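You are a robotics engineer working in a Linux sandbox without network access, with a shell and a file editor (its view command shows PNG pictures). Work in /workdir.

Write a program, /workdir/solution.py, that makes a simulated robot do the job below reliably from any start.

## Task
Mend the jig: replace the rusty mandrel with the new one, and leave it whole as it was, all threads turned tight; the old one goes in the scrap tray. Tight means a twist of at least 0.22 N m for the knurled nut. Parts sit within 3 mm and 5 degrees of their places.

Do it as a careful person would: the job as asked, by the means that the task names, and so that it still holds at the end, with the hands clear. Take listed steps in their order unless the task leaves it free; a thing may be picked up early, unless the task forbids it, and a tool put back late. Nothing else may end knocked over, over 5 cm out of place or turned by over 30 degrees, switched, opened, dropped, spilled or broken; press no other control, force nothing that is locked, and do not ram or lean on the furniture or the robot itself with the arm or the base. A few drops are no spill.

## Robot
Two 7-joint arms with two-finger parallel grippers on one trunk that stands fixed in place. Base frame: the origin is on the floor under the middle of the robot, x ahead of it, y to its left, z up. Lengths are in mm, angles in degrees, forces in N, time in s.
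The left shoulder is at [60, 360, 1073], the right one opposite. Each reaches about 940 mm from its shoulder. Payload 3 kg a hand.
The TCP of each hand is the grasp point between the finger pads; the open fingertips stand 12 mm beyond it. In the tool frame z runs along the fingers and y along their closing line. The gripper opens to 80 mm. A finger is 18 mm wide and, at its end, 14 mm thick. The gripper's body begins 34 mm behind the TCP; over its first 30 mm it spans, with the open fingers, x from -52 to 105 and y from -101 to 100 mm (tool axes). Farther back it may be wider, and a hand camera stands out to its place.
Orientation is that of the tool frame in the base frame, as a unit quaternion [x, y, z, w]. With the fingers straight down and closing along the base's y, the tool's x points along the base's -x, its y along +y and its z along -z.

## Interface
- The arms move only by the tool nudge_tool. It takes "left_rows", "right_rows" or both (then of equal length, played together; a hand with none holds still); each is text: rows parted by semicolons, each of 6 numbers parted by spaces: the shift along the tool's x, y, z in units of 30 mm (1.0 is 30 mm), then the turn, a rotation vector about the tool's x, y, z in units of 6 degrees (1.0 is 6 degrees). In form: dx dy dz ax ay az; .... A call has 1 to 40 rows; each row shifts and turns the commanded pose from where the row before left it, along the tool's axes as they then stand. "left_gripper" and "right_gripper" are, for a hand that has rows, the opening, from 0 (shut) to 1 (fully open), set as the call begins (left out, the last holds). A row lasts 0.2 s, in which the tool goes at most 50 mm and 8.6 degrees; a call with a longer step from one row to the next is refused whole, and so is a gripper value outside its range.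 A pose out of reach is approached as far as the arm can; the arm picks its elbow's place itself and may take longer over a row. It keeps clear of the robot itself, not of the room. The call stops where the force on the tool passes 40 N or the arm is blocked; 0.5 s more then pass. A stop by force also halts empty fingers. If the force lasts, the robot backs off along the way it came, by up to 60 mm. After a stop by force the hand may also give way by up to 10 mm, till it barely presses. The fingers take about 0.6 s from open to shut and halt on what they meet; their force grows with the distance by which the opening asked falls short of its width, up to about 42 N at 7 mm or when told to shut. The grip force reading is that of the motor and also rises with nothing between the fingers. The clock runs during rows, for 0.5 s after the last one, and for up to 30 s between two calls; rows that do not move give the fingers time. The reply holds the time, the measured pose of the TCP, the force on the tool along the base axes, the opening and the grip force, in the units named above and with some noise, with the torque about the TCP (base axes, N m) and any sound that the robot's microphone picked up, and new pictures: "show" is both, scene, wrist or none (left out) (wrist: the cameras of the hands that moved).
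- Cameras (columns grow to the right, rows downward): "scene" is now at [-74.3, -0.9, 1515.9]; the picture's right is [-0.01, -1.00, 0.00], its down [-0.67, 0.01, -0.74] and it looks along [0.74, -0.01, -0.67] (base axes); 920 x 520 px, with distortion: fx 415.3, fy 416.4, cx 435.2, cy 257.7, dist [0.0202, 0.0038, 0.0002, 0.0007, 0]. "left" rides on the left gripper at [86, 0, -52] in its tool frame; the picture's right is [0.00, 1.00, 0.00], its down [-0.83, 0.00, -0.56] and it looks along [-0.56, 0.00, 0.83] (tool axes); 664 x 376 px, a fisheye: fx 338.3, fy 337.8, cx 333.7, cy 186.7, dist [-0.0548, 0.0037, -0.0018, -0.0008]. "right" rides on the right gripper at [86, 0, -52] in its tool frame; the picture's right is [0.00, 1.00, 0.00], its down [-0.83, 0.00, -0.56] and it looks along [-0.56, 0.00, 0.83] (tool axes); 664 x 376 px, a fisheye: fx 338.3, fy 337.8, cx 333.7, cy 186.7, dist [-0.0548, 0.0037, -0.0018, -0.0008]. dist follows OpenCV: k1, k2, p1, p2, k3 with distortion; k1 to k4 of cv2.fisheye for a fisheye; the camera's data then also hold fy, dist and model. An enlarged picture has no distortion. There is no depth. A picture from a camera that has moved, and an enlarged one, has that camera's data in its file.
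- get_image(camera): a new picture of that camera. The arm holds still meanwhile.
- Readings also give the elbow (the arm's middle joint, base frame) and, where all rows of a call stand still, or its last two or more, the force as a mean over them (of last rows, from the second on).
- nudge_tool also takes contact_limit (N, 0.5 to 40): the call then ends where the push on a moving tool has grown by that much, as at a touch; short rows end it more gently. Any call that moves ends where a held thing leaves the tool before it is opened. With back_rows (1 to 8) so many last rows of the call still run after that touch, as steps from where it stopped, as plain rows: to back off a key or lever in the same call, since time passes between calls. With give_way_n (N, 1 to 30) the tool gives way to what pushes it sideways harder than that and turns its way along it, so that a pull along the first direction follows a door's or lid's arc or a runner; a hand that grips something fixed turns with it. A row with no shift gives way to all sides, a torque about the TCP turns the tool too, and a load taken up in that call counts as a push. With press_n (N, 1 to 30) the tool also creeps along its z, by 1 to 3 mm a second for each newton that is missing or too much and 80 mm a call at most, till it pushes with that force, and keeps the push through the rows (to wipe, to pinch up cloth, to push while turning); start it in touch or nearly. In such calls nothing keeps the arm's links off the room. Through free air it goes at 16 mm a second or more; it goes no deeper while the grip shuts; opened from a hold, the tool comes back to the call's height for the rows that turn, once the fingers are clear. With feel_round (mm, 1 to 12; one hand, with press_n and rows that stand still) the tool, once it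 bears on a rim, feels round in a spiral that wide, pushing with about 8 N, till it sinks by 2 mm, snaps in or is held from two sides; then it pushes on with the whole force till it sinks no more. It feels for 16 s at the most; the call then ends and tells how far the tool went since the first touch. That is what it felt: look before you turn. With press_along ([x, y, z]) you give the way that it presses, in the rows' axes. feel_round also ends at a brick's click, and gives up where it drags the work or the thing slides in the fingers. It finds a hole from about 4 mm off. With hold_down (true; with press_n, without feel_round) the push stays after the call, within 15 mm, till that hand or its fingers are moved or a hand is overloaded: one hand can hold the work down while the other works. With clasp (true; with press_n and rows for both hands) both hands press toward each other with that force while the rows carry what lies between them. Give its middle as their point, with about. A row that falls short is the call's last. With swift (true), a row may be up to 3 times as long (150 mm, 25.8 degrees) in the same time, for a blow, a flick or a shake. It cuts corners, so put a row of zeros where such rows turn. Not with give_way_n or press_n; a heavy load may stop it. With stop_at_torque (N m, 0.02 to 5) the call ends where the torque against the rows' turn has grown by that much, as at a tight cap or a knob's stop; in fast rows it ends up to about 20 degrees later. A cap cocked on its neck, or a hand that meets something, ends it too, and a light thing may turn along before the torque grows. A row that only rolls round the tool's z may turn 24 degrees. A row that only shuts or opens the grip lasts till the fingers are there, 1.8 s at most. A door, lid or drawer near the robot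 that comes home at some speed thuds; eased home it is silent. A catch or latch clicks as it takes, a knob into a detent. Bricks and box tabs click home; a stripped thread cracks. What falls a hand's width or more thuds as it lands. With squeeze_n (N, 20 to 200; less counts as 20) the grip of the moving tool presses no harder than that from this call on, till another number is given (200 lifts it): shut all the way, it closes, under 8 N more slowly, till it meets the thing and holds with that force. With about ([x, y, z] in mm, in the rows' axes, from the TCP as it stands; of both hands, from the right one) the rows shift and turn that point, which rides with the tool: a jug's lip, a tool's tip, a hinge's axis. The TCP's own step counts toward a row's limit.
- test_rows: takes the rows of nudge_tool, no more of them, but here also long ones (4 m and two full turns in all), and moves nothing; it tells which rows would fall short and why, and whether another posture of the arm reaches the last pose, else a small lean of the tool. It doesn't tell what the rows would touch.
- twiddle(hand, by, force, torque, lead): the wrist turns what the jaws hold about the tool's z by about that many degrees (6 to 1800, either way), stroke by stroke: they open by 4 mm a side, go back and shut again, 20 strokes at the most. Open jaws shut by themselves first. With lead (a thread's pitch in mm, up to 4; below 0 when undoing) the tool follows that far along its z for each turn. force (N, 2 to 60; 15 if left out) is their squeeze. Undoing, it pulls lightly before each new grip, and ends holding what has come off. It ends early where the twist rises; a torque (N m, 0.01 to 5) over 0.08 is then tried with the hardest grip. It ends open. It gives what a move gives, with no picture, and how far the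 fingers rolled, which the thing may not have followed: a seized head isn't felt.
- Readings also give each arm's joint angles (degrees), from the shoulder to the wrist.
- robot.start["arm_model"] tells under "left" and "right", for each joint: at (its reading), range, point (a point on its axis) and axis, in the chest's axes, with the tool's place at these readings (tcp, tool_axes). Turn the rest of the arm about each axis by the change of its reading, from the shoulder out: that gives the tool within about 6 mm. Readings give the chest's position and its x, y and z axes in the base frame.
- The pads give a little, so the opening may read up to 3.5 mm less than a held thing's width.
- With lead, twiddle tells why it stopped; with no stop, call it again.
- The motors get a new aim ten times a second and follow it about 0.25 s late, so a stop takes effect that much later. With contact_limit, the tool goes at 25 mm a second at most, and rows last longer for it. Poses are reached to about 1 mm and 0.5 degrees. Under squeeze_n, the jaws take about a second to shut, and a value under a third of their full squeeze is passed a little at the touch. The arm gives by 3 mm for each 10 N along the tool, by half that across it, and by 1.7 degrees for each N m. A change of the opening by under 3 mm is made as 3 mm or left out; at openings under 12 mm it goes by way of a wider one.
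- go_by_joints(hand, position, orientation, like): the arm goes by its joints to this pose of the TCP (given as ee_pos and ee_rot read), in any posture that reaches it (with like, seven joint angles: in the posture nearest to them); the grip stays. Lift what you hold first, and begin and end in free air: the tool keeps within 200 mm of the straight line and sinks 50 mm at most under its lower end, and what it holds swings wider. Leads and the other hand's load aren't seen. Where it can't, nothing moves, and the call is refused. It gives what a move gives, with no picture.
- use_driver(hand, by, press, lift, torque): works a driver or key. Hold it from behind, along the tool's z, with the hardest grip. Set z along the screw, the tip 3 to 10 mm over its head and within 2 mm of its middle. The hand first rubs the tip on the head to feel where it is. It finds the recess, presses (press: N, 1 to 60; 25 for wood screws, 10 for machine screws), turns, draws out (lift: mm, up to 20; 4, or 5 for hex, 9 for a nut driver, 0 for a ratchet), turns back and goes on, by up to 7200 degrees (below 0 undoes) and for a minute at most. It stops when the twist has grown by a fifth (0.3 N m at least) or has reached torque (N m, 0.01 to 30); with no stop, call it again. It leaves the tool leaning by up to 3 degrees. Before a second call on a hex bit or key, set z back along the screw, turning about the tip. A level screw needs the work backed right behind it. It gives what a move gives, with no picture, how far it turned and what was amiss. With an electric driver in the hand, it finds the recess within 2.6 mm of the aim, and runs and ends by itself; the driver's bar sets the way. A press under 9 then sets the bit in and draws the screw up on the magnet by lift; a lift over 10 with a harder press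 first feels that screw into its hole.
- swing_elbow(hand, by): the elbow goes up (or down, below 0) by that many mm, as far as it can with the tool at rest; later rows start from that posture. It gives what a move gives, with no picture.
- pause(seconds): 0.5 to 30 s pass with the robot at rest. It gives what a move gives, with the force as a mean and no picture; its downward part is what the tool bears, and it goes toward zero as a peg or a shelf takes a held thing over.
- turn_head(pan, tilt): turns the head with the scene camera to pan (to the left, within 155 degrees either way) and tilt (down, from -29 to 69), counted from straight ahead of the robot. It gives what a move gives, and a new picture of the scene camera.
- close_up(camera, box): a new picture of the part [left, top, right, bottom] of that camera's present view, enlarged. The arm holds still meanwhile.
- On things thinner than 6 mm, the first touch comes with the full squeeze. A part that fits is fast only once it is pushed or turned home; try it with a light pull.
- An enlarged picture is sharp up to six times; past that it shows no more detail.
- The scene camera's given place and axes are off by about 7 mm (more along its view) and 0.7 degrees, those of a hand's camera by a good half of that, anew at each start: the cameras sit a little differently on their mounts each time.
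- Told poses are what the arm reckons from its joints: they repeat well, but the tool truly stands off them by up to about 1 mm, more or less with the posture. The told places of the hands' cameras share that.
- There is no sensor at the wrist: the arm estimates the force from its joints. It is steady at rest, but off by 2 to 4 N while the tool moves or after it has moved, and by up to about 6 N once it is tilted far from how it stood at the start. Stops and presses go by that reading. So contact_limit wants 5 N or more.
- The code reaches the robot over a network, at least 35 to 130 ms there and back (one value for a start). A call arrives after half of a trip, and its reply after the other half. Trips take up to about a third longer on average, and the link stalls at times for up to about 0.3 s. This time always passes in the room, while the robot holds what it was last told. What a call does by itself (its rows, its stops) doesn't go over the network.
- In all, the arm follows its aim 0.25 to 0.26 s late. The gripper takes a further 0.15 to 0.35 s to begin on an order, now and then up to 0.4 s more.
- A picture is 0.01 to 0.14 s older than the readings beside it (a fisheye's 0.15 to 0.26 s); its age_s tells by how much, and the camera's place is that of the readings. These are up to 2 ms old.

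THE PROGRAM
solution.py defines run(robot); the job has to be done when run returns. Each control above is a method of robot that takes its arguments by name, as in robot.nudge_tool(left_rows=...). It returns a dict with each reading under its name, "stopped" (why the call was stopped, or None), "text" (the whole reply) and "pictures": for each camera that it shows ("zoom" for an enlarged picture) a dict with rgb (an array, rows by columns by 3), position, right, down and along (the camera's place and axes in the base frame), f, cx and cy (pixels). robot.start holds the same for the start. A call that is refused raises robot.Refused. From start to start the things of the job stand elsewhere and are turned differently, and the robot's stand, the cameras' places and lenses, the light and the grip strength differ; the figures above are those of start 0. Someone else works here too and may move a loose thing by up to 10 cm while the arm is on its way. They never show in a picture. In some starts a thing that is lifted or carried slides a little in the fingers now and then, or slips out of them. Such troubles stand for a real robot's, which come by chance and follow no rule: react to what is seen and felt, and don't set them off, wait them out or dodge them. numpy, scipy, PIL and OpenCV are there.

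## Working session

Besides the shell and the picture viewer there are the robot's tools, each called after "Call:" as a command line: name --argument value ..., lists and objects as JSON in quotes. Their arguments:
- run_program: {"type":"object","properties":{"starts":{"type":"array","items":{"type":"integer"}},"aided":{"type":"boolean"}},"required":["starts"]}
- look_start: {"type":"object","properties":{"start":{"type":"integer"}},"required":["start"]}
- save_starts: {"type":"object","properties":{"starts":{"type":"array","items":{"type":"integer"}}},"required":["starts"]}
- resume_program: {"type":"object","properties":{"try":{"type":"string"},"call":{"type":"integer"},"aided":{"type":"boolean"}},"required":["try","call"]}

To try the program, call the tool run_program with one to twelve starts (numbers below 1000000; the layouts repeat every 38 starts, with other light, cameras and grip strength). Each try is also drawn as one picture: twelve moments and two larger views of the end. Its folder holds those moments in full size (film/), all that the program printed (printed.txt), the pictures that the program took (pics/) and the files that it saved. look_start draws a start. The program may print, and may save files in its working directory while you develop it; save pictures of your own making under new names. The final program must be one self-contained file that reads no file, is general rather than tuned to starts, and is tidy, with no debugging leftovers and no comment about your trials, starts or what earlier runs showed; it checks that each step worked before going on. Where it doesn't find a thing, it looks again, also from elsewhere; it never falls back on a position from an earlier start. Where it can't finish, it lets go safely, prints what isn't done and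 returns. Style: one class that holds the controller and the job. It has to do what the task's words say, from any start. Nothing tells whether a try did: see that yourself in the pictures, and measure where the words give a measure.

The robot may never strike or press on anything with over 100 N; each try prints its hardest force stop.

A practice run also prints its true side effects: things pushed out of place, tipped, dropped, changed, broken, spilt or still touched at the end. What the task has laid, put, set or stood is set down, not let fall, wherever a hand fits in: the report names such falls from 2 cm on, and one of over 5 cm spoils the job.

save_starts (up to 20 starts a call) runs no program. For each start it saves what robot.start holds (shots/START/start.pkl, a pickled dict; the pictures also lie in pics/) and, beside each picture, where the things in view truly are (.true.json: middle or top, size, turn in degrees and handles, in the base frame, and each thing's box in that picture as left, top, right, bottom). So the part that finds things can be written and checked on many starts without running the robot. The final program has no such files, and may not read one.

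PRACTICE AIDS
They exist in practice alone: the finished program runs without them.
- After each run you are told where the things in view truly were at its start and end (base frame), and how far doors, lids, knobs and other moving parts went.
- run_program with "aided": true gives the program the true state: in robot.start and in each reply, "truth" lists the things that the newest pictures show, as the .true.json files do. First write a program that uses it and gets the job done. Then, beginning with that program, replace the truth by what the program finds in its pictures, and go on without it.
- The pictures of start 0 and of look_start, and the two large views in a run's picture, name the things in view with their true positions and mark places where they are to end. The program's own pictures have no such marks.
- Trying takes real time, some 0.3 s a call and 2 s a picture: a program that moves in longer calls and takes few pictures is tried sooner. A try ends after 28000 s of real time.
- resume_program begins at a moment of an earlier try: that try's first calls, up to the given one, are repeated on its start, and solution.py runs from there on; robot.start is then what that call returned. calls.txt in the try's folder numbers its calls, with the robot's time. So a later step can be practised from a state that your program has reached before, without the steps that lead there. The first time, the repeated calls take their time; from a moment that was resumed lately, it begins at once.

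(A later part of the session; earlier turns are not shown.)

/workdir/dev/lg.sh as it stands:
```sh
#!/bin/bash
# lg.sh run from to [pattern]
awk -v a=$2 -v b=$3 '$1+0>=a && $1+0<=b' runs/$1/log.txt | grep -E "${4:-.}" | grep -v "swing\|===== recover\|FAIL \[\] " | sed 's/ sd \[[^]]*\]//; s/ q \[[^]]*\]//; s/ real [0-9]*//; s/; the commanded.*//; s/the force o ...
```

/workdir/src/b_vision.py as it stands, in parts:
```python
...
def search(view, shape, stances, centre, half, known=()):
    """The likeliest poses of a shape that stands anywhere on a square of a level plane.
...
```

Call:
run_program --starts '[14,27,28,29,30,31,32,33,34,35,36,37]' --aided true

```text
start 14: the program ran to its end; ended at 526 s after 271 calls; force stops 2, the hardest at 40 N; side effects: none; picture: runs/040_start14/film.png
truly, at the start (base frame, mm): new mandrel middle [807.0, -206.0, 798.0], turned -108.0 degrees; paper rest middle [735.0, -30.0, 782.0], turned -90.0 degrees; knurled nut middle [735.0, -30.0, 764.0], turned -90.0 degrees; rusty mandrel middle [735.0, -30.0, 810.0], turned -90.0 degrees; scrap tray top [669.0, 205.0, 724.0], turned -105.0 degrees; scrap tray middle [669.0, 205.0, 735.0], turned -105.0 degrees; mandrel holder middle [835.0, -215.0, 735.0], turned -108.0 degrees; catch tray middle [745.0, 535.0, 731.0], turned -90.0 degrees
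truly, at the end (base frame, mm): new mandrel middle [735.0, -31.0, 810.0], turned -106.0 degrees; paper rest middle [735.0, -30.0, 782.0], turned -90.0 degrees; knurled nut middle [735.0, -30.0, 764.0], turned 30.0 degrees; rusty mandrel middle [669.0, 205.0, 730.0], turned -110.0 degrees; scrap tray top [669.0, 205.0, 724.0], turned -105.0 degrees; scrap tray middle [669.0, 205.0, 735.0], turned -105.0 degrees; catch tray middle [745.0, 535.0, 731.0], turned -90.0 degrees; top plate middle [630.0, 580.0, 732.0], turned -90.0 degrees; mandrel holder middle [835.0, -215.0, 735.0], turned -108.0 degrees; hand wheel middle [737.0, 660.0, 747.0], turned 112.0 degrees; thumb nut middle [605.0, 687.0, 728.0], turned -90.0 degrees; thumb nut middle [663.0, 687.0, 728.0], turned -90.0 degrees; steel roller middle [800.0, 652.0, 743.0], turned 5.0 degrees; roller rest middle [795.0, 660.0, 732.0], turned -90.0 degrees
The jig is mended, and the rusty mandrel lies in the scrap tray.

start 27: the program ran to its end; ended at 552 s after 291 calls; force stops 1, the hardest at 40 N; side effects: none; picture: runs/040_start27/film.png
truly, at the start (base frame, mm): new mandrel middle [671.0, -259.0, 798.0], turned -95.0 degrees; paper rest middle [735.0, -30.0, 782.0], turned -90.0 degrees; knurled nut middle [735.0, -30.0, 764.0], turned -90.0 degrees; rusty mandrel middle [735.0, -30.0, 810.0], turned -90.0 degrees; scrap tray top [721.0, 205.0, 724.0], turned -56.0 degrees; mandrel holder middle [701.0, -262.0, 735.0], turned -95.0 degrees; scrap tray middle [721.0, 205.0, 735.0], turned -56.0 degrees
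truly, at the end (base frame, mm): new mandrel middle [735.0, -30.0, 810.0], turned -76.0 degrees; paper rest middle [735.0, -31.0, 782.0], turned -90.0 degrees; knurled nut middle [735.0, -30.0, 764.0], turned -59.0 degrees; rusty mandrel middle [725.0, 207.0, 730.0], turned 123.0 degrees; scrap tray top [722.0, 205.0, 724.0], turned -56.0 degrees; mandrel holder middle [701.0, -262.0, 735.0], turned -95.0 degrees; catch tray middle [745.0, 535.0, 731.0], turned -90.0 degrees; scrap tray middle [722.0, 205.0, 735.0], turned -56.0 degrees; top plate middle [630.0, 580.0, 732.0], turned -90.0 degrees; hand wheel middle [737.0, 660.0, 747.0], turned 112.0 degrees; thumb nut middle [605.0, 687.0, 728.0], turned -90.0 degrees; thumb nut middle [663.0, 687.0, 728.0], turned -90.0 degrees; steel roller middle [800.0, 652.0, 743.0], turned 5.0 degrees; roller rest middle [795.0, 660.0, 732.0], turned -90.0 degrees
The jig is mended, and the rusty mandrel lies in the scrap tray.

start 28: the program ran to its end; ended at 569 s after 307 calls; force stops 3, the hardest at 40 N; side effects: none; picture: runs/040_start28/film.png
truly, at the start (base frame, mm): new mandrel middle [819.0, -278.0, 798.0], turned -109.0 degrees; paper rest middle [785.0, -80.0, 782.0], turned -90.0 degrees; knurled nut middle [785.0, -80.0, 764.0], turned -90.0 degrees; rusty mandrel middle [785.0, -80.0, 810.0], turned -90.0 degrees; scrap tray top [813.0, 213.0, 724.0], turned -90.0 degrees; scrap tray middle [813.0, 213.0, 735.0], turned -90.0 degrees; top plate middle [680.0, 530.0, 732.0], turned -90.0 degrees; mandrel holder middle [848.0, -288.0, 735.0], turned -109.0 degrees; catch tray middle [795.0, 485.0, 731.0], turned -90.0 degrees
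truly, at the end (base frame, mm): new mandrel middle [785.0, -80.0, 810.0], turned -104.0 degrees; paper rest middle [785.0, -80.0, 782.0], turned -90.0 degrees; knurled nut middle [785.0, -80.0, 764.0], turned 79.0 degrees; rusty mandrel middle [810.0, 214.0, 730.0], turned -93.0 degrees; scrap tray top [813.0, 213.0, 724.0], turned -90.0 degrees; top plate middle [680.0, 530.0, 732.0], turned -90.0 degrees; catch tray middle [795.0, 485.0, 731.0], turned -90.0 degrees; mandrel holder middle [848.0, -288.0, 735.0], turned -109.0 degrees; scrap tray middle [813.0, 213.0, 735.0], turned -90.0 degrees; thumb nut middle [655.0, 637.0, 728.0], turned -90.0 degrees; hand wheel middle [787.0, 610.0, 747.0], turned 112.0 degrees; thumb nut middle [713.0, 637.0, 728.0], turned -90.0 degrees; steel roller middle [850.0, 602.0, 743.0], turned 5.0 degrees; thumb nut middle [655.0, 695.0, 728.0], turned -90.0 degrees; thumb nut middle [713.0, 695.0, 728.0], turned -90.0 degrees; roller rest middle [845.0, 610.0, 732.0], turned -90.0 degrees
The jig is mended, and the rusty mandrel lies in the scrap tray.

start 29: the program ran to its end; ended at 651 s after 350 calls; force stops 3, the hardest at 40 N; side effects: none; picture: runs/040_start29/film.png
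truly, at the start (base frame, mm): new mandrel middle [789.0, -314.0, 798.0], turned -107.0 degrees; paper rest middle [785.0, -80.0, 782.0], turned -90.0 degrees; knurled nut middle [785.0, -80.0, 764.0], turned -90.0 degrees; rusty mandrel middle [785.0, -80.0, 810.0], turned -90.0 degrees; scrap tray top [756.0, 193.0, 724.0], turned -80.0 degrees; scrap tray middle [756.0, 193.0, 735.0], turned -80.0 degrees; mandrel holder middle [817.0, -322.0, 735.0], turned -107.0 degrees
truly, at the end (base frame, mm): new mandrel middle [785.0, -80.0, 810.0], turned -98.0 degrees; paper rest middle [785.0, -80.0, 782.0], turned -90.0 degrees; knurled nut middle [785.0, -80.0, 764.0], turned -82.0 degrees; rusty mandrel middle [760.0, 194.0, 730.0], turned 99.0 degrees; scrap tray top [756.0, 193.0, 724.0], turned -80.0 degrees; top plate middle [680.0, 530.0, 732.0], turned -90.0 degrees; mandrel holder middle [817.0, -322.0, 735.0], turned -107.0 degrees; catch tray middle [795.0, 485.0, 731.0], turned -90.0 degrees; scrap tray middle [756.0, 193.0, 735.0], turned -80.0 degrees; thumb nut middle [655.0, 637.0, 728.0], turned -90.0 degrees; hand wheel middle [787.0, 610.0, 747.0], turned 112.0 degrees; thumb nut middle [713.0, 637.0, 728.0], turned -90.0 degrees; steel roller middle [850.0, 602.0, 743.0], turned 5.0 degrees; thumb nut middle [655.0, 695.0, 728.0], turned -90.0 degrees; thumb nut middle [713.0, 695.0, 728.0], turned -90.0 degrees; roller rest middle [845.0, 610.0, 732.0], turned -90.0 degrees
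The jig is mended, and the rusty mandrel lies in the scrap tray.

start 30: the program ran to its end; ended at 536 s after 284 calls; force stops 3, the hardest at 40 N; side effects: none; picture: runs/040_start30/film.png
truly, at the start (base frame, mm): new mandrel middle [701.0, -250.0, 798.0], turned -73.0 degrees; paper rest middle [785.0, -80.0, 782.0], turned -90.0 degrees; knurled nut middle [785.0, -80.0, 764.0], turned -90.0 degrees; rusty mandrel middle [785.0, -80.0, 810.0], turned -90.0 degrees; scrap tray top [755.0, 166.0, 724.0], turned -58.0 degrees; scrap tray middle [755.0, 166.0, 735.0], turned -58.0 degrees; mandrel holder middle [729.0, -241.0, 735.0], turned -73.0 degrees; catch tray middle [795.0, 485.0, 731.0], turned -90.0 degrees
truly, at the end (base frame, mm): new mandrel middle [785.0, -80.0, 810.0], turned -56.0 degrees; paper rest middle [785.0, -81.0, 782.0], turned -90.0 degrees; knurled nut middle [785.0, -80.0, 764.0], turned 82.0 degrees; rusty mandrel middle [755.0, 167.0, 730.0], turned 123.0 degrees; scrap tray top [754.0, 167.0, 724.0], turned -59.0 degrees; mandrel holder middle [729.0, -241.0, 735.0], turned -73.0 degrees; top plate middle [680.0, 530.0, 732.0], turned -90.0 degrees; catch tray middle [795.0, 485.0, 731.0], turned -90.0 degrees; scrap tray middle [754.0, 167.0, 735.0], turned -59.0 degrees; thumb nut middle [655.0, 637.0, 728.0], turned -90.0 degrees; hand wheel middle [787.0, 610.0, 747.0], turned 112.0 degrees; thumb nut middle [713.0, 637.0, 728.0], turned -90.0 degrees; steel roller middle [850.0, 602.0, 743.0], turned 5.0 degrees; thumb nut middle [655.0, 695.0, 728.0], turned -90.0 degrees; thumb nut middle [713.0, 695.0, 728.0], turned -90.0 degrees; roller rest middle [845.0, 610.0, 732.0], turned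 -90.0 degrees
The jig is mended, and the rusty mandrel lies in the scrap tray.

start 31: the program ran to its end; ended at 582 s after 289 calls; force stops 0; side effects: none; picture: runs/040_start31/film.png
truly, at the start (base frame, mm): new mandrel middle [656.0, -238.0, 798.0], turned -99.0 degrees; paper rest middle [735.0, -30.0, 782.0], turned -90.0 degrees; knurled nut middle [735.0, -30.0, 764.0], turned -90.0 degrees; rusty mandrel middle [735.0, -30.0, 810.0], turned -90.0 degrees; scrap tray top [760.0, 203.0, 724.0], turned -115.0 degrees; mandrel holder middle [685.0, -243.0, 735.0], turned -99.0 degrees; scrap tray middle [760.0, 203.0, 735.0], turned -115.0 degrees
truly, at the end (base frame, mm): new mandrel middle [735.0, -30.0, 810.0], turned -92.0 degrees; paper rest middle [735.0, -31.0, 782.0], turned -90.0 degrees; knurled nut middle [735.0, -30.0, 764.0], turned 19.0 degrees; rusty mandrel middle [759.0, 202.0, 730.0], turned -133.0 degrees; scrap tray top [760.0, 203.0, 724.0], turned -115.0 degrees; mandrel holder middle [685.0, -243.0, 735.0], turned -99.0 degrees; catch tray middle [745.0, 535.0, 731.0], turned -90.0 degrees; top plate middle [630.0, 580.0, 732.0], turned -90.0 degrees; scrap tray middle [760.0, 203.0, 735.0], turned -115.0 degrees; hand wheel middle [737.0, 660.0, 747.0], turned 112.0 degrees; thumb nut middle [605.0, 687.0, 728.0], turned -90.0 degrees; thumb nut middle [663.0, 687.0, 728.0], turned -90.0 degrees; steel roller middle [800.0, 652.0, 743.0], turned 5.0 degrees; roller rest middle [795.0, 660.0, 732.0], turned -90.0 degrees
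449 s: the rusty mandrel slipped out of the fingers
The jig is mended, and the rusty mandrel lies in the scrap tray.

start 32: the program ran to its end; ended at 539 s after 274 calls; force stops 0; side effects: none; picture: runs/040_start32/film.png
truly, at the start (base frame, mm): new mandrel middle [784.0, -245.0, 798.0], turned -83.0 degrees; paper rest middle [735.0, -80.0, 782.0], turned -90.0 degrees; knurled nut middle [735.0, -80.0, 764.0], turned -90.0 degrees; rusty mandrel middle [735.0, -80.0, 810.0], turned -90.0 degrees; scrap tray top [763.0, 158.0, 724.0], turned -78.0 degrees; mandrel holder middle [813.0, -241.0, 735.0], turned -83.0 degrees; scrap tray middle [763.0, 158.0, 735.0], turned -78.0 degrees
truly, at the end (base frame, mm): new mandrel middle [735.0, -80.0, 810.0], turned -50.0 degrees; paper rest middle [735.0, -80.0, 782.0], turned -90.0 degrees; knurled nut middle [735.0, -80.0, 764.0], turned 83.0 degrees; rusty mandrel middle [763.0, 160.0, 730.0], turned -79.0 degrees; scrap tray top [763.0, 158.0, 724.0], turned -78.0 degrees; top plate middle [630.0, 530.0, 732.0], turned -90.0 degrees; catch tray middle [745.0, 485.0, 731.0], turned -90.0 degrees; mandrel holder middle [813.0, -241.0, 735.0], turned -83.0 degrees; hand wheel middle [737.0, 610.0, 747.0], turned 112.0 degrees; thumb nut middle [605.0, 637.0, 728.0], turned -90.0 degrees; thumb nut middle [663.0, 637.0, 728.0], turned -90.0 degrees; scrap tray middle [763.0, 158.0, 735.0], turned -78.0 degrees; steel roller middle [800.0, 602.0, 743.0], turned 5.0 degrees; roller rest middle [795.0, 610.0, 732.0], turned -90.0 degrees; thumb nut middle [605.0, 695.0, 728.0], turned -90.0 degrees; brass roller middle [857.0, 610.0, 745.0], turned 0.0 degrees
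The jig is mended, and the rusty mandrel lies in the scrap tray.

start 33: the program ran to its end; ended at 529 s after 273 calls; force stops 0; side effects: none; picture: runs/040_start33/film.png
truly, at the start (base frame, mm): new mandrel middle [623.0, -187.0, 798.0], turned -104.0 degrees; paper rest middle [735.0, -30.0, 782.0], turned -90.0 degrees; knurled nut middle [735.0, -30.0, 764.0], turned -90.0 degrees; rusty mandrel middle [735.0, -30.0, 810.0], turned -90.0 degrees; scrap tray top [718.0, 256.0, 724.0], turned -70.0 degrees; scrap tray middle [718.0, 256.0, 735.0], turned -70.0 degrees; mandrel holder middle [652.0, -194.0, 735.0], turned -104.0 degrees
truly, at the end (base frame, mm): new mandrel middle [735.0, -30.0, 810.0], turned -100.0 degrees; paper rest middle [735.0, -30.0, 782.0], turned -90.0 degrees; knurled nut middle [735.0, -30.0, 764.0], turned -82.0 degrees; rusty mandrel middle [722.0, 256.0, 730.0], turned 109.0 degrees; scrap tray top [718.0, 256.0, 724.0], turned -70.0 degrees; scrap tray middle [718.0, 256.0, 735.0], turned -70.0 degrees; mandrel holder middle [652.0, -194.0, 735.0], turned -104.0 degrees; catch tray middle [745.0, 535.0, 731.0], turned -90.0 degrees; top plate middle [630.0, 580.0, 732.0], turned -90.0 degrees; hand wheel middle [737.0, 660.0, 747.0], turned 112.0 degrees; thumb nut middle [605.0, 687.0, 728.0], turned -90.0 degrees; thumb nut middle [663.0, 687.0, 728.0], turned -90.0 degrees; steel roller middle [800.0, 652.0, 743.0], turned 5.0 degrees; roller rest middle [795.0, 660.0, 732.0], turned -90.0 degrees
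The jig is mended, and the rusty mandrel lies in the scrap tray.

start 34: the program ran to its end; ended at 516 s after 267 calls; force stops 0; side effects: none; picture: runs/040_start34/film.png
truly, at the start (base frame, mm): new mandrel middle [765.0, -288.0, 798.0], turned -121.0 degrees; paper rest middle [735.0, -80.0, 782.0], turned -90.0 degrees; knurled nut middle [735.0, -80.0, 764.0], turned -90.0 degrees; rusty mandrel middle [735.0, -80.0, 810.0], turned -90.0 degrees; scrap tray top [846.0, 176.0, 724.0], turned -100.0 degrees; scrap tray middle [846.0, 176.0, 735.0], turned -100.0 degrees; catch tray middle [745.0, 485.0, 731.0], turned -90.0 degrees; top plate middle [630.0, 530.0, 732.0], turned -90.0 degrees; mandrel holder middle [791.0, -303.0, 735.0], turned -121.0 degrees
truly, at the end (base frame, mm): new mandrel middle [735.0, -81.0, 810.0], turned -112.0 degrees; paper rest middle [735.0, -81.0, 782.0], turned -91.0 degrees; knurled nut middle [735.0, -80.0, 764.0], turned -35.0 degrees; rusty mandrel middle [849.0, 176.0, 730.0], turned 79.0 degrees; scrap tray top [846.0, 176.0, 724.0], turned -100.0 degrees; top plate middle [630.0, 530.0, 732.0], turned -90.0 degrees; catch tray middle [745.0, 485.0, 731.0], turned -90.0 degrees; mandrel holder middle [791.0, -303.0, 735.0], turned -121.0 degrees; hand wheel middle [737.0, 610.0, 747.0], turned 112.0 degrees; thumb nut middle [605.0, 637.0, 728.0], turned -90.0 degrees; thumb nut middle [663.0, 637.0, 728.0], turned -90.0 degrees; steel roller middle [800.0, 602.0, 743.0], turned 5.0 degrees; roller rest middle [795.0, 610.0, 732.0], turned -90.0 degrees; scrap tray middle [846.0, 176.0, 735.0], turned -100.0 degrees; thumb nut middle [605.0, 695.0, 728.0], turned -90.0 degrees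; brass roller middle [857.0, 610.0, 745.0], turned 0.0 degrees
The jig is mended, and the rusty mandrel lies in the scrap tray.

start 35: the program ran to its end; ended at 620 s after 337 calls; force stops 1, the hardest at 40 N; side effects: none; picture: runs/040_start35/film.png
truly, at the start (base frame, mm): new mandrel middle [693.0, -296.0, 798.0], turned -124.0 degrees; paper rest middle [785.0, -80.0, 782.0], turned -90.0 degrees; knurled nut middle [785.0, -80.0, 764.0], turned -90.0 degrees; rusty mandrel middle [785.0, -80.0, 810.0], turned -90.0 degrees; scrap tray top [747.0, 154.0, 724.0], turned -74.0 degrees; mandrel holder middle [718.0, -313.0, 735.0], turned -124.0 degrees; scrap tray middle [747.0, 154.0, 735.0], turned -74.0 degrees
truly, at the end (base frame, mm): new mandrel middle [785.0, -80.0, 810.0], turned -111.0 degrees; paper rest middle [785.0, -80.0, 782.0], turned -90.0 degrees; knurled nut middle [785.0, -80.0, 764.0], turned 66.0 degrees; rusty mandrel middle [751.0, 155.0, 730.0], turned 106.0 degrees; scrap tray top [747.0, 154.0, 724.0], turned -74.0 degrees; mandrel holder middle [718.0, -313.0, 735.0], turned -124.0 degrees; top plate middle [680.0, 530.0, 732.0], turned -90.0 degrees; catch tray middle [795.0, 485.0, 731.0], turned -90.0 degrees; thumb nut middle [655.0, 637.0, 728.0], turned -90.0 degrees; scrap tray middle [747.0, 154.0, 735.0], turned -74.0 degrees; hand wheel middle [787.0, 610.0, 747.0], turned 112.0 degrees; thumb nut middle [713.0, 637.0, 728.0], turned -90.0 degrees; steel roller middle [850.0, 602.0, 743.0], turned 5.0 degrees; thumb nut middle [655.0, 695.0, 728.0], turned -90.0 degrees; thumb nut middle [713.0, 695.0, 728.0], turned -90.0 degrees; roller rest middle [845.0, 610.0, 732.0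], turned -90.0 degrees
174 s: the knurled nut slipped out of the fingers
The jig is mended, and the rusty mandrel lies in the scrap tray.

start 36: the program ran to its end; ended at 604 s after 302 calls; force stops 2, the hardest at 40 N; side effects: none; picture: runs/040_start36/film.png
truly, at the start (base frame, mm): new mandrel middle [750.0, -284.0, 798.0], turned -101.0 degrees; paper rest middle [785.0, -80.0, 782.0], turned -90.0 degrees; knurled nut middle [785.0, -80.0, 764.0], turned -90.0 degrees; rusty mandrel middle [785.0, -80.0, 810.0], turned -90.0 degrees; scrap tray top [800.0, 170.0, 724.0], turned -73.0 degrees; scrap tray middle [800.0, 170.0, 735.0], turned -73.0 degrees; mandrel holder middle [779.0, -290.0, 735.0], turned -101.0 degrees
truly, at the end (base frame, mm): new mandrel middle [785.0, -80.0, 810.0], turned -96.0 degrees; paper rest middle [785.0, -80.0, 782.0], turned -90.0 degrees; knurled nut middle [785.0, -80.0, 764.0], turned -37.0 degrees; rusty mandrel middle [803.0, 173.0, 730.0], turned 105.0 degrees; scrap tray top [800.0, 170.0, 724.0], turned -73.0 degrees; top plate middle [680.0, 530.0, 732.0], turned -90.0 degrees; mandrel holder middle [779.0, -290.0, 735.0], turned -101.0 degrees; catch tray middle [795.0, 485.0, 731.0], turned -90.0 degrees; thumb nut middle [655.0, 637.0, 728.0], turned -90.0 degrees; hand wheel middle [787.0, 610.0, 747.0], turned 112.0 degrees; thumb nut middle [713.0, 637.0, 728.0], turned -90.0 degrees; scrap tray middle [800.0, 170.0, 735.0], turned -73.0 degrees; steel roller middle [850.0, 602.0, 743.0], turned 5.0 degrees; thumb nut middle [655.0, 695.0, 728.0], turned -90.0 degrees; thumb nut middle [713.0, 695.0, 728.0], turned -90.0 degrees; roller rest middle [845.0, 610.0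, 732.0], turned -90.0 degrees
The jig is mended, and the rusty mandrel lies in the scrap tray.

start 37: the program ran to its end; ended at 488 s after 240 calls; force stops 1, the hardest at 40 N; side effects: none; picture: runs/040_start37/film.png
truly, at the start (base frame, mm): new mandrel middle [702.0, -300.0, 798.0], turned -101.0 degrees; paper rest middle [735.0, -80.0, 782.0], turned -90.0 degrees; knurled nut middle [735.0, -80.0, 764.0], turned -90.0 degrees; rusty mandrel middle [735.0, -80.0, 810.0], turned -90.0 degrees; scrap tray top [731.0, 100.0, 724.0], turned -102.0 degrees; scrap tray middle [731.0, 100.0, 735.0], turned -102.0 degrees; top plate middle [630.0, 530.0, 732.0], turned -90.0 degrees; catch tray middle [745.0, 485.0, 731.0], turned -90.0 degrees; mandrel holder middle [731.0, -305.0, 735.0], turned -101.0 degrees
truly, at the end (base frame, mm): new mandrel middle [735.0, -80.0, 810.0], turned -94.0 degrees; paper rest middle [735.0, -81.0, 782.0], turned -90.0 degrees; knurled nut middle [735.0, -80.0, 764.0], turned 31.0 degrees; rusty mandrel middle [720.0, 100.0, 730.0], turned 83.0 degrees; scrap tray top [731.0, 100.0, 724.0], turned -102.0 degrees; mandrel holder middle [731.0, -305.0, 735.0], turned -101.0 degrees; top plate middle [630.0, 530.0, 732.0], turned -90.0 degrees; catch tray middle [745.0, 485.0, 731.0], turned -90.0 degrees; hand wheel middle [737.0, 610.0, 747.0], turned 112.0 degrees; thumb nut middle [605.0, 637.0, 728.0], turned -90.0 degrees; thumb nut middle [663.0, 637.0, 728.0], turned -90.0 degrees; steel roller middle [800.0, 602.0, 743.0], turned 5.0 degrees; roller rest middle [795.0, 610.0, 732.0], turned -90.0 degrees; scrap tray middle [731.0, 100.0, 735.0], turned -102.0 degrees; thumb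 nut middle [605.0, 695.0, 728.0], turned -90.0 degrees; brass roller middle [857.0, 610.0, 745.0], turned 0.0 degrees
The jig is mended, and the rusty mandrel lies in the scrap tray.
```

```bash
cd /workdir; for r in runs/040_*; do echo "$(basename $r) $(grep -E 'gauge|resists' $r/log.txt | awk '{printf "%s ", $4}') | feel-stops $(grep -c 'contact_limit.*stopped' $r/log.txt) | $(grep -c 'go_by' $r/log.txt) sw | minq $(grep -E 'locate (jig|rest|nut|old|new|tray|holder) OK \[[0-9.]*\]' $r/log.txt | sed 's/.*locate \([a-z]*\) OK \[\([0-9.]*\)\].*/\2 \1/' | sort -n | head -2 | tr '\n' ' ') $(grep -c FAIL $r/log.txt) fail; $(grep -o 'heard: [a-z, ]*' $r/log.txt | sort | uniq -c | tr '\n' ' ')"; done
```

```text
040_start14 5.7 0.2 True  | feel-stops 4 | 4 sw | minq 0.77 jig 0.77 jig  0 fail; 
040_start27 1.5 6.0 0.2 True  | feel-stops 2 | 6 sw | minq 0.68 rest 0.69 rest  1 fail; 
040_start28 1.7 5.5 5.7 -0.1 True  | feel-stops 5 | 2 sw | minq 0.73 rest 0.74 new  0 fail; 
040_start29 5.5 -0.2 False -0.3 False -0.3 True  | feel-stops 2 | 2 sw | minq 0.71 jig 0.75 jig  0 fail; 
040_start30 3.5 5.3 -0.3 True  | feel-stops 5 | 6 sw | minq 0.7 rest 0.71 rest  0 fail; 
040_start31 5.6 0.0 True  | feel-stops 4 | 2 sw | minq 0.75 jig 0.76 jig  2 fail; 
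040_start32 5.8 0.3 True  | feel-stops 4 | 2 sw | minq 0.7 rest 0.75 jig  0 fail; 
040_start33 5.4 -0.1 True  | feel-stops 4 | 6 sw | minq 0.7 new 0.76 jig  0 fail; 
040_start34 5.1 -0.4 True  | feel-stops 4 | 3 sw | minq 0.53 new 0.73 jig  0 fail; 
040_start35 5.5 5.7 -0.1 False -0.3 True  | feel-stops 3 | 3 sw | minq 0.77 jig 0.78 jig  0 fail; 
040_start36 0.2 1.0 5.8 0.2 True  | feel-stops 4 | 2 sw | minq 0.67 rest 0.69 rest  0 fail; 
040_start37 5.3 -0.4 True  | feel-stops 2 | 3 sw | minq 0.68 new 0.76 jig  0 fail; 
```

```bash
cd /workdir; n=$(grep "===== tighten" runs/040_start29/log.txt | awk '{print $1}'); W=130 dev/lg.sh 040_start29 $((n+8)) $((n+135)) | grep -v "locate jig" | cut -d' ' -f1,3- | awk 'NR<=135'
```

```text
164 locate nut OK [0.97] [785.6 -82.6 771.6] tilt 0.3 yaw -9.8 moved [0.5 0.1] err [0.6 -2.6 1.6] true yaw -54.0 tilt 0
165 nudge l 1 -> [738.8 -76.6 793.3] w 42.6 F [0.1 -0.4 -0.8]
165 face_nut ('left', np.int64(-10))
166 nudge l 1 {'left_gripper': 0.0} -> [738.8 -76.5 793.2] w 0.0 F [0.3 -0.4 -0.7]
167 nudge l 3 -> [747.2 -77.7 766.4] w 0.0 F [-0.6 -1.7 -0.6]
168 nudge l 5 -> [753. -79.9 766.6] w 0.0 F [-15.7 5.1 1.4]
169 nudge l 1 -> [749.7 -77.6 766. ] w 0.0 F [0.9 -1.9 -1.1]
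170 nudge l 40 -> [749.3 -77.7 765.8] w 0.0 F [-0.1 -0.8 -0.4]
171 nudge l 40 -> [749.2 -77.6 765.7] w 0.0 F [0.6 -0.3 -2.2]
172 nudge l 40 -> [749.8 -77.5 765.9] w 0.0 F [-0.2 -0.1 -1.2]
173 nudge l 40 -> [749.1 -78.4 766.2] w 0.0 F [0.5 0.5 -1.7]
174 nudge l 32 -> [749.6 -77.7 766. ] w 0.0 F [-0.3 -0.3 -1.4]
175 nudge l 3 -> [738.9 -76.6 791.1] w 0.0 F [1.1 -3. -1.7]
176 nudge l 1 {'left_gripper': 0.54} -> [738.8 -76.7 791.1] w 43.2 F [1.2 -2.9 -1.7]
178 locate nut OK [1.0] [785.9 -82.6 766. ] tilt 0.3 yaw -9.8 moved [5.7 0.1] err [0.9 -2.6 2. ] true yaw -75.0 tilt 0
178 gauge -0.2
179 nudge l 1 {'left_gripper': 0.54} -> [738.8 -76.7 791.1] w 43.2 F [1.1 -2.9 -1.8]
180 nudge l 16 {'contact_limit': 8} -> [780. -83.3 770.7] w 43.2 F [-0.5 -1.1 -1.6]
181 nudge l 4 -> [779.7 -84.5 771.6] w 43.5 F [-1. -0.5 -0.8]
182 nudge l 1 {'left_gripper': 0.0} -> [780.3 -80.9 771.1] w 35.2 F [-0.6 0.2 -1. ] stopped in row 1 (left hand): the force 
183 nudge l 8 -> [781.5 -80.3 769.2] w 36.8 F [-0.5 1.5 -0.2]
184 nudge l 1 {'left_gripper': 0.54} -> [780.7 -81.9 769.6] w 42.8 F [1.4 -0.5 -1.5]
185 nudge l 4 -> [780.6 -83.4 770.5] w 42.8 F [0.4 -2.2 -1.7]
186 nudge l 1 {'left_gripper': 0.0} -> [781.6 -80.7 769.7] w 35.2 F [-1.8 1.9 0.4]
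187 nudge l 8 -> [781.4 -79.5 769.4] w 35.2 F [2.9 1.1 -0.7]
188 nudge l 1 {'left_gripper': 0.54} -> [781.3 -79.6 769.4] w 43.2 F [1.2 -2.3 -1.3]
189 nudge l 4 -> [780.7 -82.7 769.4] w 43.2 F [0.4 -2.2 -0.4]
190 nudge l 1 {'left_gripper': 0.0} -> [780.5 -80.6 769.4] w 35.0 F [1. -3.1 -2.6] stopped in row 1 (left hand): the force o
191 nudge l 8 -> [781.8 -79.8 769.4] w 35.4 F [1.1 3.5 -0.6]
192 nudge l 1 {'left_gripper': 0.54} -> [781.8 -79.8 769.5] w 43.2 F [1.8 -1.4 -1.8]
193 nudge l 1 -> [781.8 -79.8 769.5] w 43.2 F [1.8 -1.5 -1.8]
194 nudge l 4 -> [739.4 -74. 785.1] w 43.2 F [1.4 -1.5 -2.4]
195 nudge l 1 {'left_gripper': 0.0} -> [739.7 -74.4 785.3] w 0.0 F [1.3 -1.3 -1.7]
196 nudge l 2 -> [750.8 -70.6 765.9] w 0.0 F [0.3 -2.1 -0.6]
198 nudge l 9 -> [754.2 -72.4 765.7] w 0.0 F [-25.7 8.8 4.6]
199 nudge l 3 -> [754.2 -72.4 765.6] w 0.0 F [-23.4 7.9 4. ]
200 nudge l 4 -> [754.1 -72.4 765.6] w 0.0 F [-20.9 1.8 2.7]
201 nudge l 4 -> [754.3 -72.1 765.3] w 0.0 F [-23.9 0. 2.7]
202 nudge l 4 -> [754.8 -70.9 764.9] w 0.0 F [-22.8 -2.7 0.7]
203 nudge l 4 -> [755.2 -69.6 764.6] w 0.0 F [-22.7 -5.5 0.3]
204 nudge l 4 -> [755.5 -68.5 764.5] w 0.0 F [-23.2 -8. 0.3]
205 nudge l 4 -> [755.8 -67.2 764.3] w 0.0 F [-22.5 -9.9 0. ]
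206 nudge l 4 -> [756. -66.3 764.5] w 0.0 F [-24.2 -11. 0.2]
207 nudge l 4 -> [756.8 -63.9 764.3] w 0.0 F [-24.7 -11.3 1.3]
208 nudge l 4 -> [757.7 -62.9 764.5] w 0.0 F [-24.6 -14.3 -0.6]
209 nudge l 5 -> [751. -60.3 767.3] w 0.0 F [2.1 -1.4 -1.3]
210 nudge l 3 -> [740.1 -73.7 785.4] w 0.0 F [0.3 -1. -2.7]
210 resists False
211 nudge l 1 {'left_gripper': 0.0} -> [740.1 -73.7 785.1] w 0.0 F [0. -1.1 -2.8]
212 nudge l 2 -> [748.3 -74.6 765.8] w 0.0 F [0. -2.8 -1. ]
213 nudge l 5 -> [752.7 -78.1 763.4] w 0.0 F [-14.9 0.8 0.3]
214 nudge l 1 -> [749.5 -74.3 766.1] w 0.0 F [0.7 -0.7 -1.5]
215 nudge l 32 -> [749.4 -74.2 766.1] w 0.0 F [0.7 -1.3 -1.3]
216 nudge l 2 -> [739.5 -73.2 784.8] w 0.0 F [0.4 -1.1 -2. ]
217 nudge l 1 {'left_gripper': 0.54} -> [739.3 -73.2 785.1] w 43.0 F [0.3 -1.1 -1.9]
219 locate nut OK [1.0] [785.6 -82.6 765.9] tilt 0.3 yaw -9.9 moved [0.1 0. ] err [0.6 -2.6 1.9] true yaw -79.0 tilt 0
219 gauge -0.3
220 nudge l 1 {'left_gripper': 0.54} -> [739.3 -73.2 785.1] w 43.0 F [0.2 -1.1 -1.7]
221 nudge l 15 {'contact_limit': 8} -> [781.4 -80.9 770.9] w 43.0 F [-1.7 -0.7 -0.9]
222 nudge l 4 -> [781.5 -81.3 770.2] w 43.0 F [0.7 -1.3 -1.1]
223 nudge l 1 {'left_gripper': 0.0} -> [781.6 -80.7 769.9] w 35.0 F [0.1 0.1 -1.2]
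224 nudge l 8 -> [782.3 -79.8 769.7] w 35.4 F [3.1 -0.4 -0.6]
225 nudge l 1 {'left_gripper': 0.54} -> [781.2 -80.2 769.8] w 43.5 F [0.2 -2. -1.8]
226 nudge l 4 -> [780.8 -81.2 770.7] w 43.5 F [0.4 -1.8 -1.7]
227 nudge l 1 {'left_gripper': 0.0} -> [780.7 -80.7 770.6] w 35.0 F [-0.4 0. -1.8]
228 nudge l 8 -> [782.6 -79.8 770.3] w 35.4 F [3.8 -1.9 -0.8]
229 nudge l 1 {'left_gripper': 0.54} -> [781.3 -79.8 769.9] w 43.5 F [0.2 -1.2 -1.6]
230 nudge l 4 -> [781.1 -81.1 770. ] w 43.5 F [0.4 -1.4 -1.2]
231 nudge l 1 {'left_gripper': 0.0} -> [781.3 -80.7 770.4] w 35.0 F [0.8 0.5 -2. ]
232 nudge l 8 -> [781.3 -79.7 770.4] w 35.4 F [-0.6 -3.6 -1.3]
233 nudge l 1 {'left_gripper': 0.54} -> [781.4 -79. 770.3] w 43.5 F [-0.5 -2.3 -1.4]
234 nudge l 1 -> [781.2 -79.2 770.2] w 43.5 F [-0.5 -2.2 -1.4]
235 nudge l 4 -> [739.6 -72.2 785.2] w 43.5 F [0.5 -1.4 -2.1]
236 nudge l 1 {'left_gripper': 0.0} -> [739.6 -72.3 785.2] w 0.0 F [0.5 -1.1 -2.1]
237 nudge l 2 -> [750.1 -68.3 765.8] w 0.0 F [0.1 -1.2 -1. ]
239 nudge l 9 -> [754.8 -70.4 766.5] w 0.0 F [-23.6 8.7 8. ]
240 nudge l 3 -> [754.8 -70.4 766.5] w 0.0 F [-23.5 8.7 7.8]
241 nudge l 4 -> [754.8 -70.3 766.5] w 0.0 F [-20.8 2.3 5. ]
242 nudge l 4 -> [754.8 -70.3 766.4] w 0.0 F [-23.9 0.3 5.2]
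243 nudge l 4 -> [754.9 -69.9 766.3] w 0.0 F [-22.1 -3.8 4.1]
244 nudge l 4 -> [755.5 -68.3 765.6] w 0.0 F [-22.6 -5.9 3.7]
245 nudge l 4 -> [755.9 -67.7 765.5] w 0.0 F [-24.4 -7.5 4.4]
246 nudge l 4 -> [756. -66.5 765.4] w 0.0 F [-24.3 -10.4 2.1]
247 nudge l 4 -> [756.5 -65.4 765.1] w 0.0 F [-23.5 -12.7 1.2]
248 nudge l 4 -> [757.7 -62.7 764.9] w 0.0 F [-23.2 -12.4 0.9]
249 nudge l 5 -> [750.7 -58.2 767.4] w 0.0 F [1.5 -0.7 -1.7]
250 nudge l 3 -> [739.1 -70.8 785.3] w 0.0 F [1.2 -1. -1.9]
251 nudge l 1 -> [739.6 -74.7 784.9] w 0.0 F [-0.5 -0.5 -1.8]
251 resists False
252 nudge l 1 {'left_gripper': 0.0} -> [739.5 -74.9 785.2] w 0.0 F [0.4 -1.6 -2.1]
253 nudge l 2 -> [747.9 -77. 766.4] w 0.0 F [-0.3 -1.5 -1.6]
254 nudge l 5 -> [752.9 -79.1 764.1] w 0.0 F [-16. 4.3 0.3]
255 nudge l 1 -> [749.9 -76.8 766.1] w 0.0 F [0. -1.6 -0.8]
256 nudge l 32 -> [749.8 -77. 765.5] w 0.0 F [-0.5 -1.4 -1.5]
257 nudge l 2 -> [738.8 -74.4 784.7] w 0.0 F [1.2 -1.9 -1.6]
258 nudge l 1 {'left_gripper': 0.54} -> [738.9 -74.6 785.1] w 43.2 F [0.4 -2. -2. ]
260 locate nut OK [1.0] [785.7 -82.9 765.8] tilt 0.3 yaw -9.9 moved [0.1 0. ] err [0.7 -2.9 1.8] true yaw -81.0 tilt 0
260 gauge -0.3
261 nudge l 1 {'left_gripper': 0.54} -> [738.9 -74.6 785. ] w 43.2 F [0.5 -2.1 -2. ]
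262 nudge l 16 {'contact_limit': 8} -> [780.9 -82.2 769.6] w 43.2 F [-0.4 -1.3 -1.6]
263 nudge l 4 -> [780.7 -83.8 770.2] w 43.2 F [0. -1.9 -2.2]
264 nudge l 1 {'left_gripper': 0.0} -> [781.2 -80.6 769.8] w 34.7 F [-1.9 3.8 -1.1]
265 nudge l 8 -> [782.7 -80. 769.7] w 35.4 F [4.1 -0.2 -1.7]
266 nudge l 1 {'left_gripper': 0.54} -> [782.6 -80. 769.6] w 43.5 F [-0.5 -1.7 -1.6]
267 nudge l 4 -> [780.9 -83. 770.4] w 43.5 F [0.7 -1.9 0. ]
268 nudge l 1 {'left_gripper': 0.0} -> [781.1 -80.7 769.4] w 34.7 F [-2. 3.2 1.1]
269 nudge l 8 -> [780.7 -79.6 769.1] w 35.4 F [0.7 1.8 -1.7]
270 nudge l 1 {'left_gripper': 0.54} -> [780.9 -81.5 769.2] w 42.6 F [-0.2 -1.7 -1.3]
271 nudge l 4 -> [780.8 -81.9 769.7] w 42.6 F [-0.8 -1.6 -1.2]
272 nudge l 1 {'left_gripper': 0.0} -> [780.7 -80.9 769.8] w 34.7 F [0.3 -1. -1.3] stopped in row 1 (left hand): the force o
273 nudge l 8 -> [781.1 -79.7 769.3] w 35.9 F [-1.2 3.5 -0.3]
274 nudge l 1 {'left_gripper': 0.54} -> [781. -79.7 769.3] w 43.0 F [0.2 -1.4 -1.4]
275 nudge l 1 -> [781. -79.7 769.2] w 43.0 F [0.3 -1.3 -1.6]
276 nudge l 4 -> [739.7 -74.2 784.9] w 43.0 F [2. -0.9 -2.1]
277 nudge l 1 {'left_gripper': 0.0} -> [739. -74.2 784.7] w 0.0 F [0.5 -0.8 -0.6]
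278 nudge l 2 -> [750. -71.5 765.8] w 0.0 F [0. -1.9 -0.4]
280 nudge l 9 -> [754.4 -71.9 765.7] w 0.0 F [-23.3 7.3 4. ]
281 nudge l 3 -> [754.4 -71.9 765.7] w 0.0 F [-23.3 7.3 4. ]
282 nudge l 4 -> [754.4 -71.9 765.7] w 0.0 F [-24.4 4.2 3.9]
283 nudge l 4 -> [754.3 -71.6 765. ] w 0.0 F [-21.7 -1.4 2. ]
284 nudge l 4 -> [754.7 -70.5 765.1] w 0.0 F [-22.7 -3.7 0.6]
285 nudge l 4 -> [754.8 -69.6 764.7] w 0.0 F [-23.7 -5.9 0.4]
286 nudge l 4 -> [755.4 -68.6 764.5] w 0.0 F [-22. -9.4 0. ]
287 nudge l 4 -> [755.8 -68. 764.7] w 0.0 F [-23.7 -11.2 0. ]
288 nudge l 4 -> [756.1 -66.8 764.7] w 0.0 F [-24.7 -13.2 0.1]
289 nudge l 4 -> [756.3 -65.9 764.7] w 0.0 F [-26.3 -14.8 0.3]
290 nudge l 4 -> [756.8 -64.1 764.9] w 0.0 F [-24.1 -16.7 0.2]
```

```bash
cd /workdir; cat > dev/drags.py <<'E'
import re,sys,glob,numpy as np
for f in sorted(sum([glob.glob(f'runs/{a}_*/log.txt') for a in sys.argv[1:]],[])):
    L=open(f).read().split('\n');az=0
    def F(l): return np.array(re.search(r'F \[([^\]]*)\]',l).group(1).split(),float)
    def P(l): return np.array(re.search(r'-> \[([^\]]*)\]',l).group(1).split(),float)
    for i,l in enumerate(L):
        if 'face_nut' in l: az=float(re.findall(r'-?\d+',l.split('int64')[-1])[0])
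        if ' resists ' in l:
            j=i-1
            while not ("gripper': 0.0" in L[j]): j-=1
            rows=[x for x in L[j+1:i] if 'nudge' in x];rows=[x for x in rows]
            k=[n for n,x in enumerate(rows) if np.linalg.norm(F(x))>12]
            free=F(rows[k[0]-1]);h=np.radians(az);a=np.array([np.cos(h),np.sin(h),0]);b=np.array([-np.sin(h),np.cos(h),0])
            print(f.split('/')[1],l.split()[-1],' '.join('%d/%.0f'%(round((free-F(rows[n]))@b),(P(rows[n])-P(rows[k[0]]))@b) for n in k[1:]),'push',round((free-F(rows[k[-1]]))@a))
E
python dev/drags.py 034 040
```

```text
034_start39 True -3/0 0/0 5/0 8/0 12/0 16/1 18/2 push 22
034_start42 True -8/0 -5/0 1/0 4/0 9/0 12/0 15/1 20/1 push 23
034_start43 True -5/0 -2/0 3/1 6/1 9/1 12/2 15/3 18/3 push 23
034_start45 True -4/-0 0/-0 4/1 5/2 9/3 13/3 15/4 19/4 push 23
034_start46 True 1/0 6/0 8/0 13/0 16/1 19/1 21/2 push 14
034_start47 True -7/0 -3/0 2/0 6/0 11/1 14/1 18/1 push 22
034_start48 True -8/-0 -3/0 0/0 6/0 9/0 14/0 17/1 20/1 push 22
034_start49 True -3/-0 0/0 2/2 7/2 10/2 11/4 14/6 16/7 18/8 push 24
034_start50 True -5/-0 -3/-0 2/0 4/1 6/1 11/2 14/3 16/3 19/5 push 21
034_start51 False -5/-0 -2/-0 2/1 3/2 3/5 -14/21 push 6
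034_start51 True -7/0 -3/0 1/0 6/0 9/0 14/1 17/1 20/2 push 21
034_start53 True 1/0 3/0 6/0 12/0 15/1 20/1 push 12
040_start14 True -6/0 -3/0 2/0 4/1 9/1 11/2 13/3 16/3 18/4 push 23
040_start27 True -8/0 -2/0 0/0 5/1 8/1 11/2 15/2 17/3 push 22
040_start28 True -2/-1 1/-1 2/1 4/2 5/3 10/4 12/4 15/5 18/5 push 23
040_start29 False -6/0 0/-0 2/0 5/2 7/3 10/4 12/5 13/6 13/9 16/10 push 22
040_start29 False -6/0 0/0 3/0 6/1 9/2 10/3 13/4 15/5 15/8 push 21
040_start29 True -5/0 -2/0 3/0 6/1 8/2 11/3 13/4 15/5 17/6 19/8 push 21
040_start30 True 1/0 3/1 5/2 9/3 12/4 15/4 18/5 21/5 push 11
040_start31 True -5/-0 0/-0 3/-0 6/1 7/3 11/4 15/4 17/5 push 22
040_start32 True -3/-0 2/-0 5/-0 8/0 12/0 8/6 11/7 14/8 17/8 push 23
040_start33 True -3/0 0/0 3/1 8/1 7/2 10/4 13/4 16/6 18/6 push 24
040_start34 True -2/-0 1/0 3/1 6/2 9/3 12/4 15/5 17/5 20/6 push 21
040_start35 False -8/-0 -3/0 0/0 5/0 7/1 10/2 12/3 15/4 16/5 16/10 push 21
040_start35 True -7/-0 -3/-0 1/0 4/1 6/1 9/2 13/3 16/4 18/5 push 22
040_start36 True -5/0 -2/0 2/0 5/0 10/0 13/0 18/1 push 21
040_start37 True -4/0 -2/0 2/0 5/1 10/1 12/2 14/3 18/4 push 22
```

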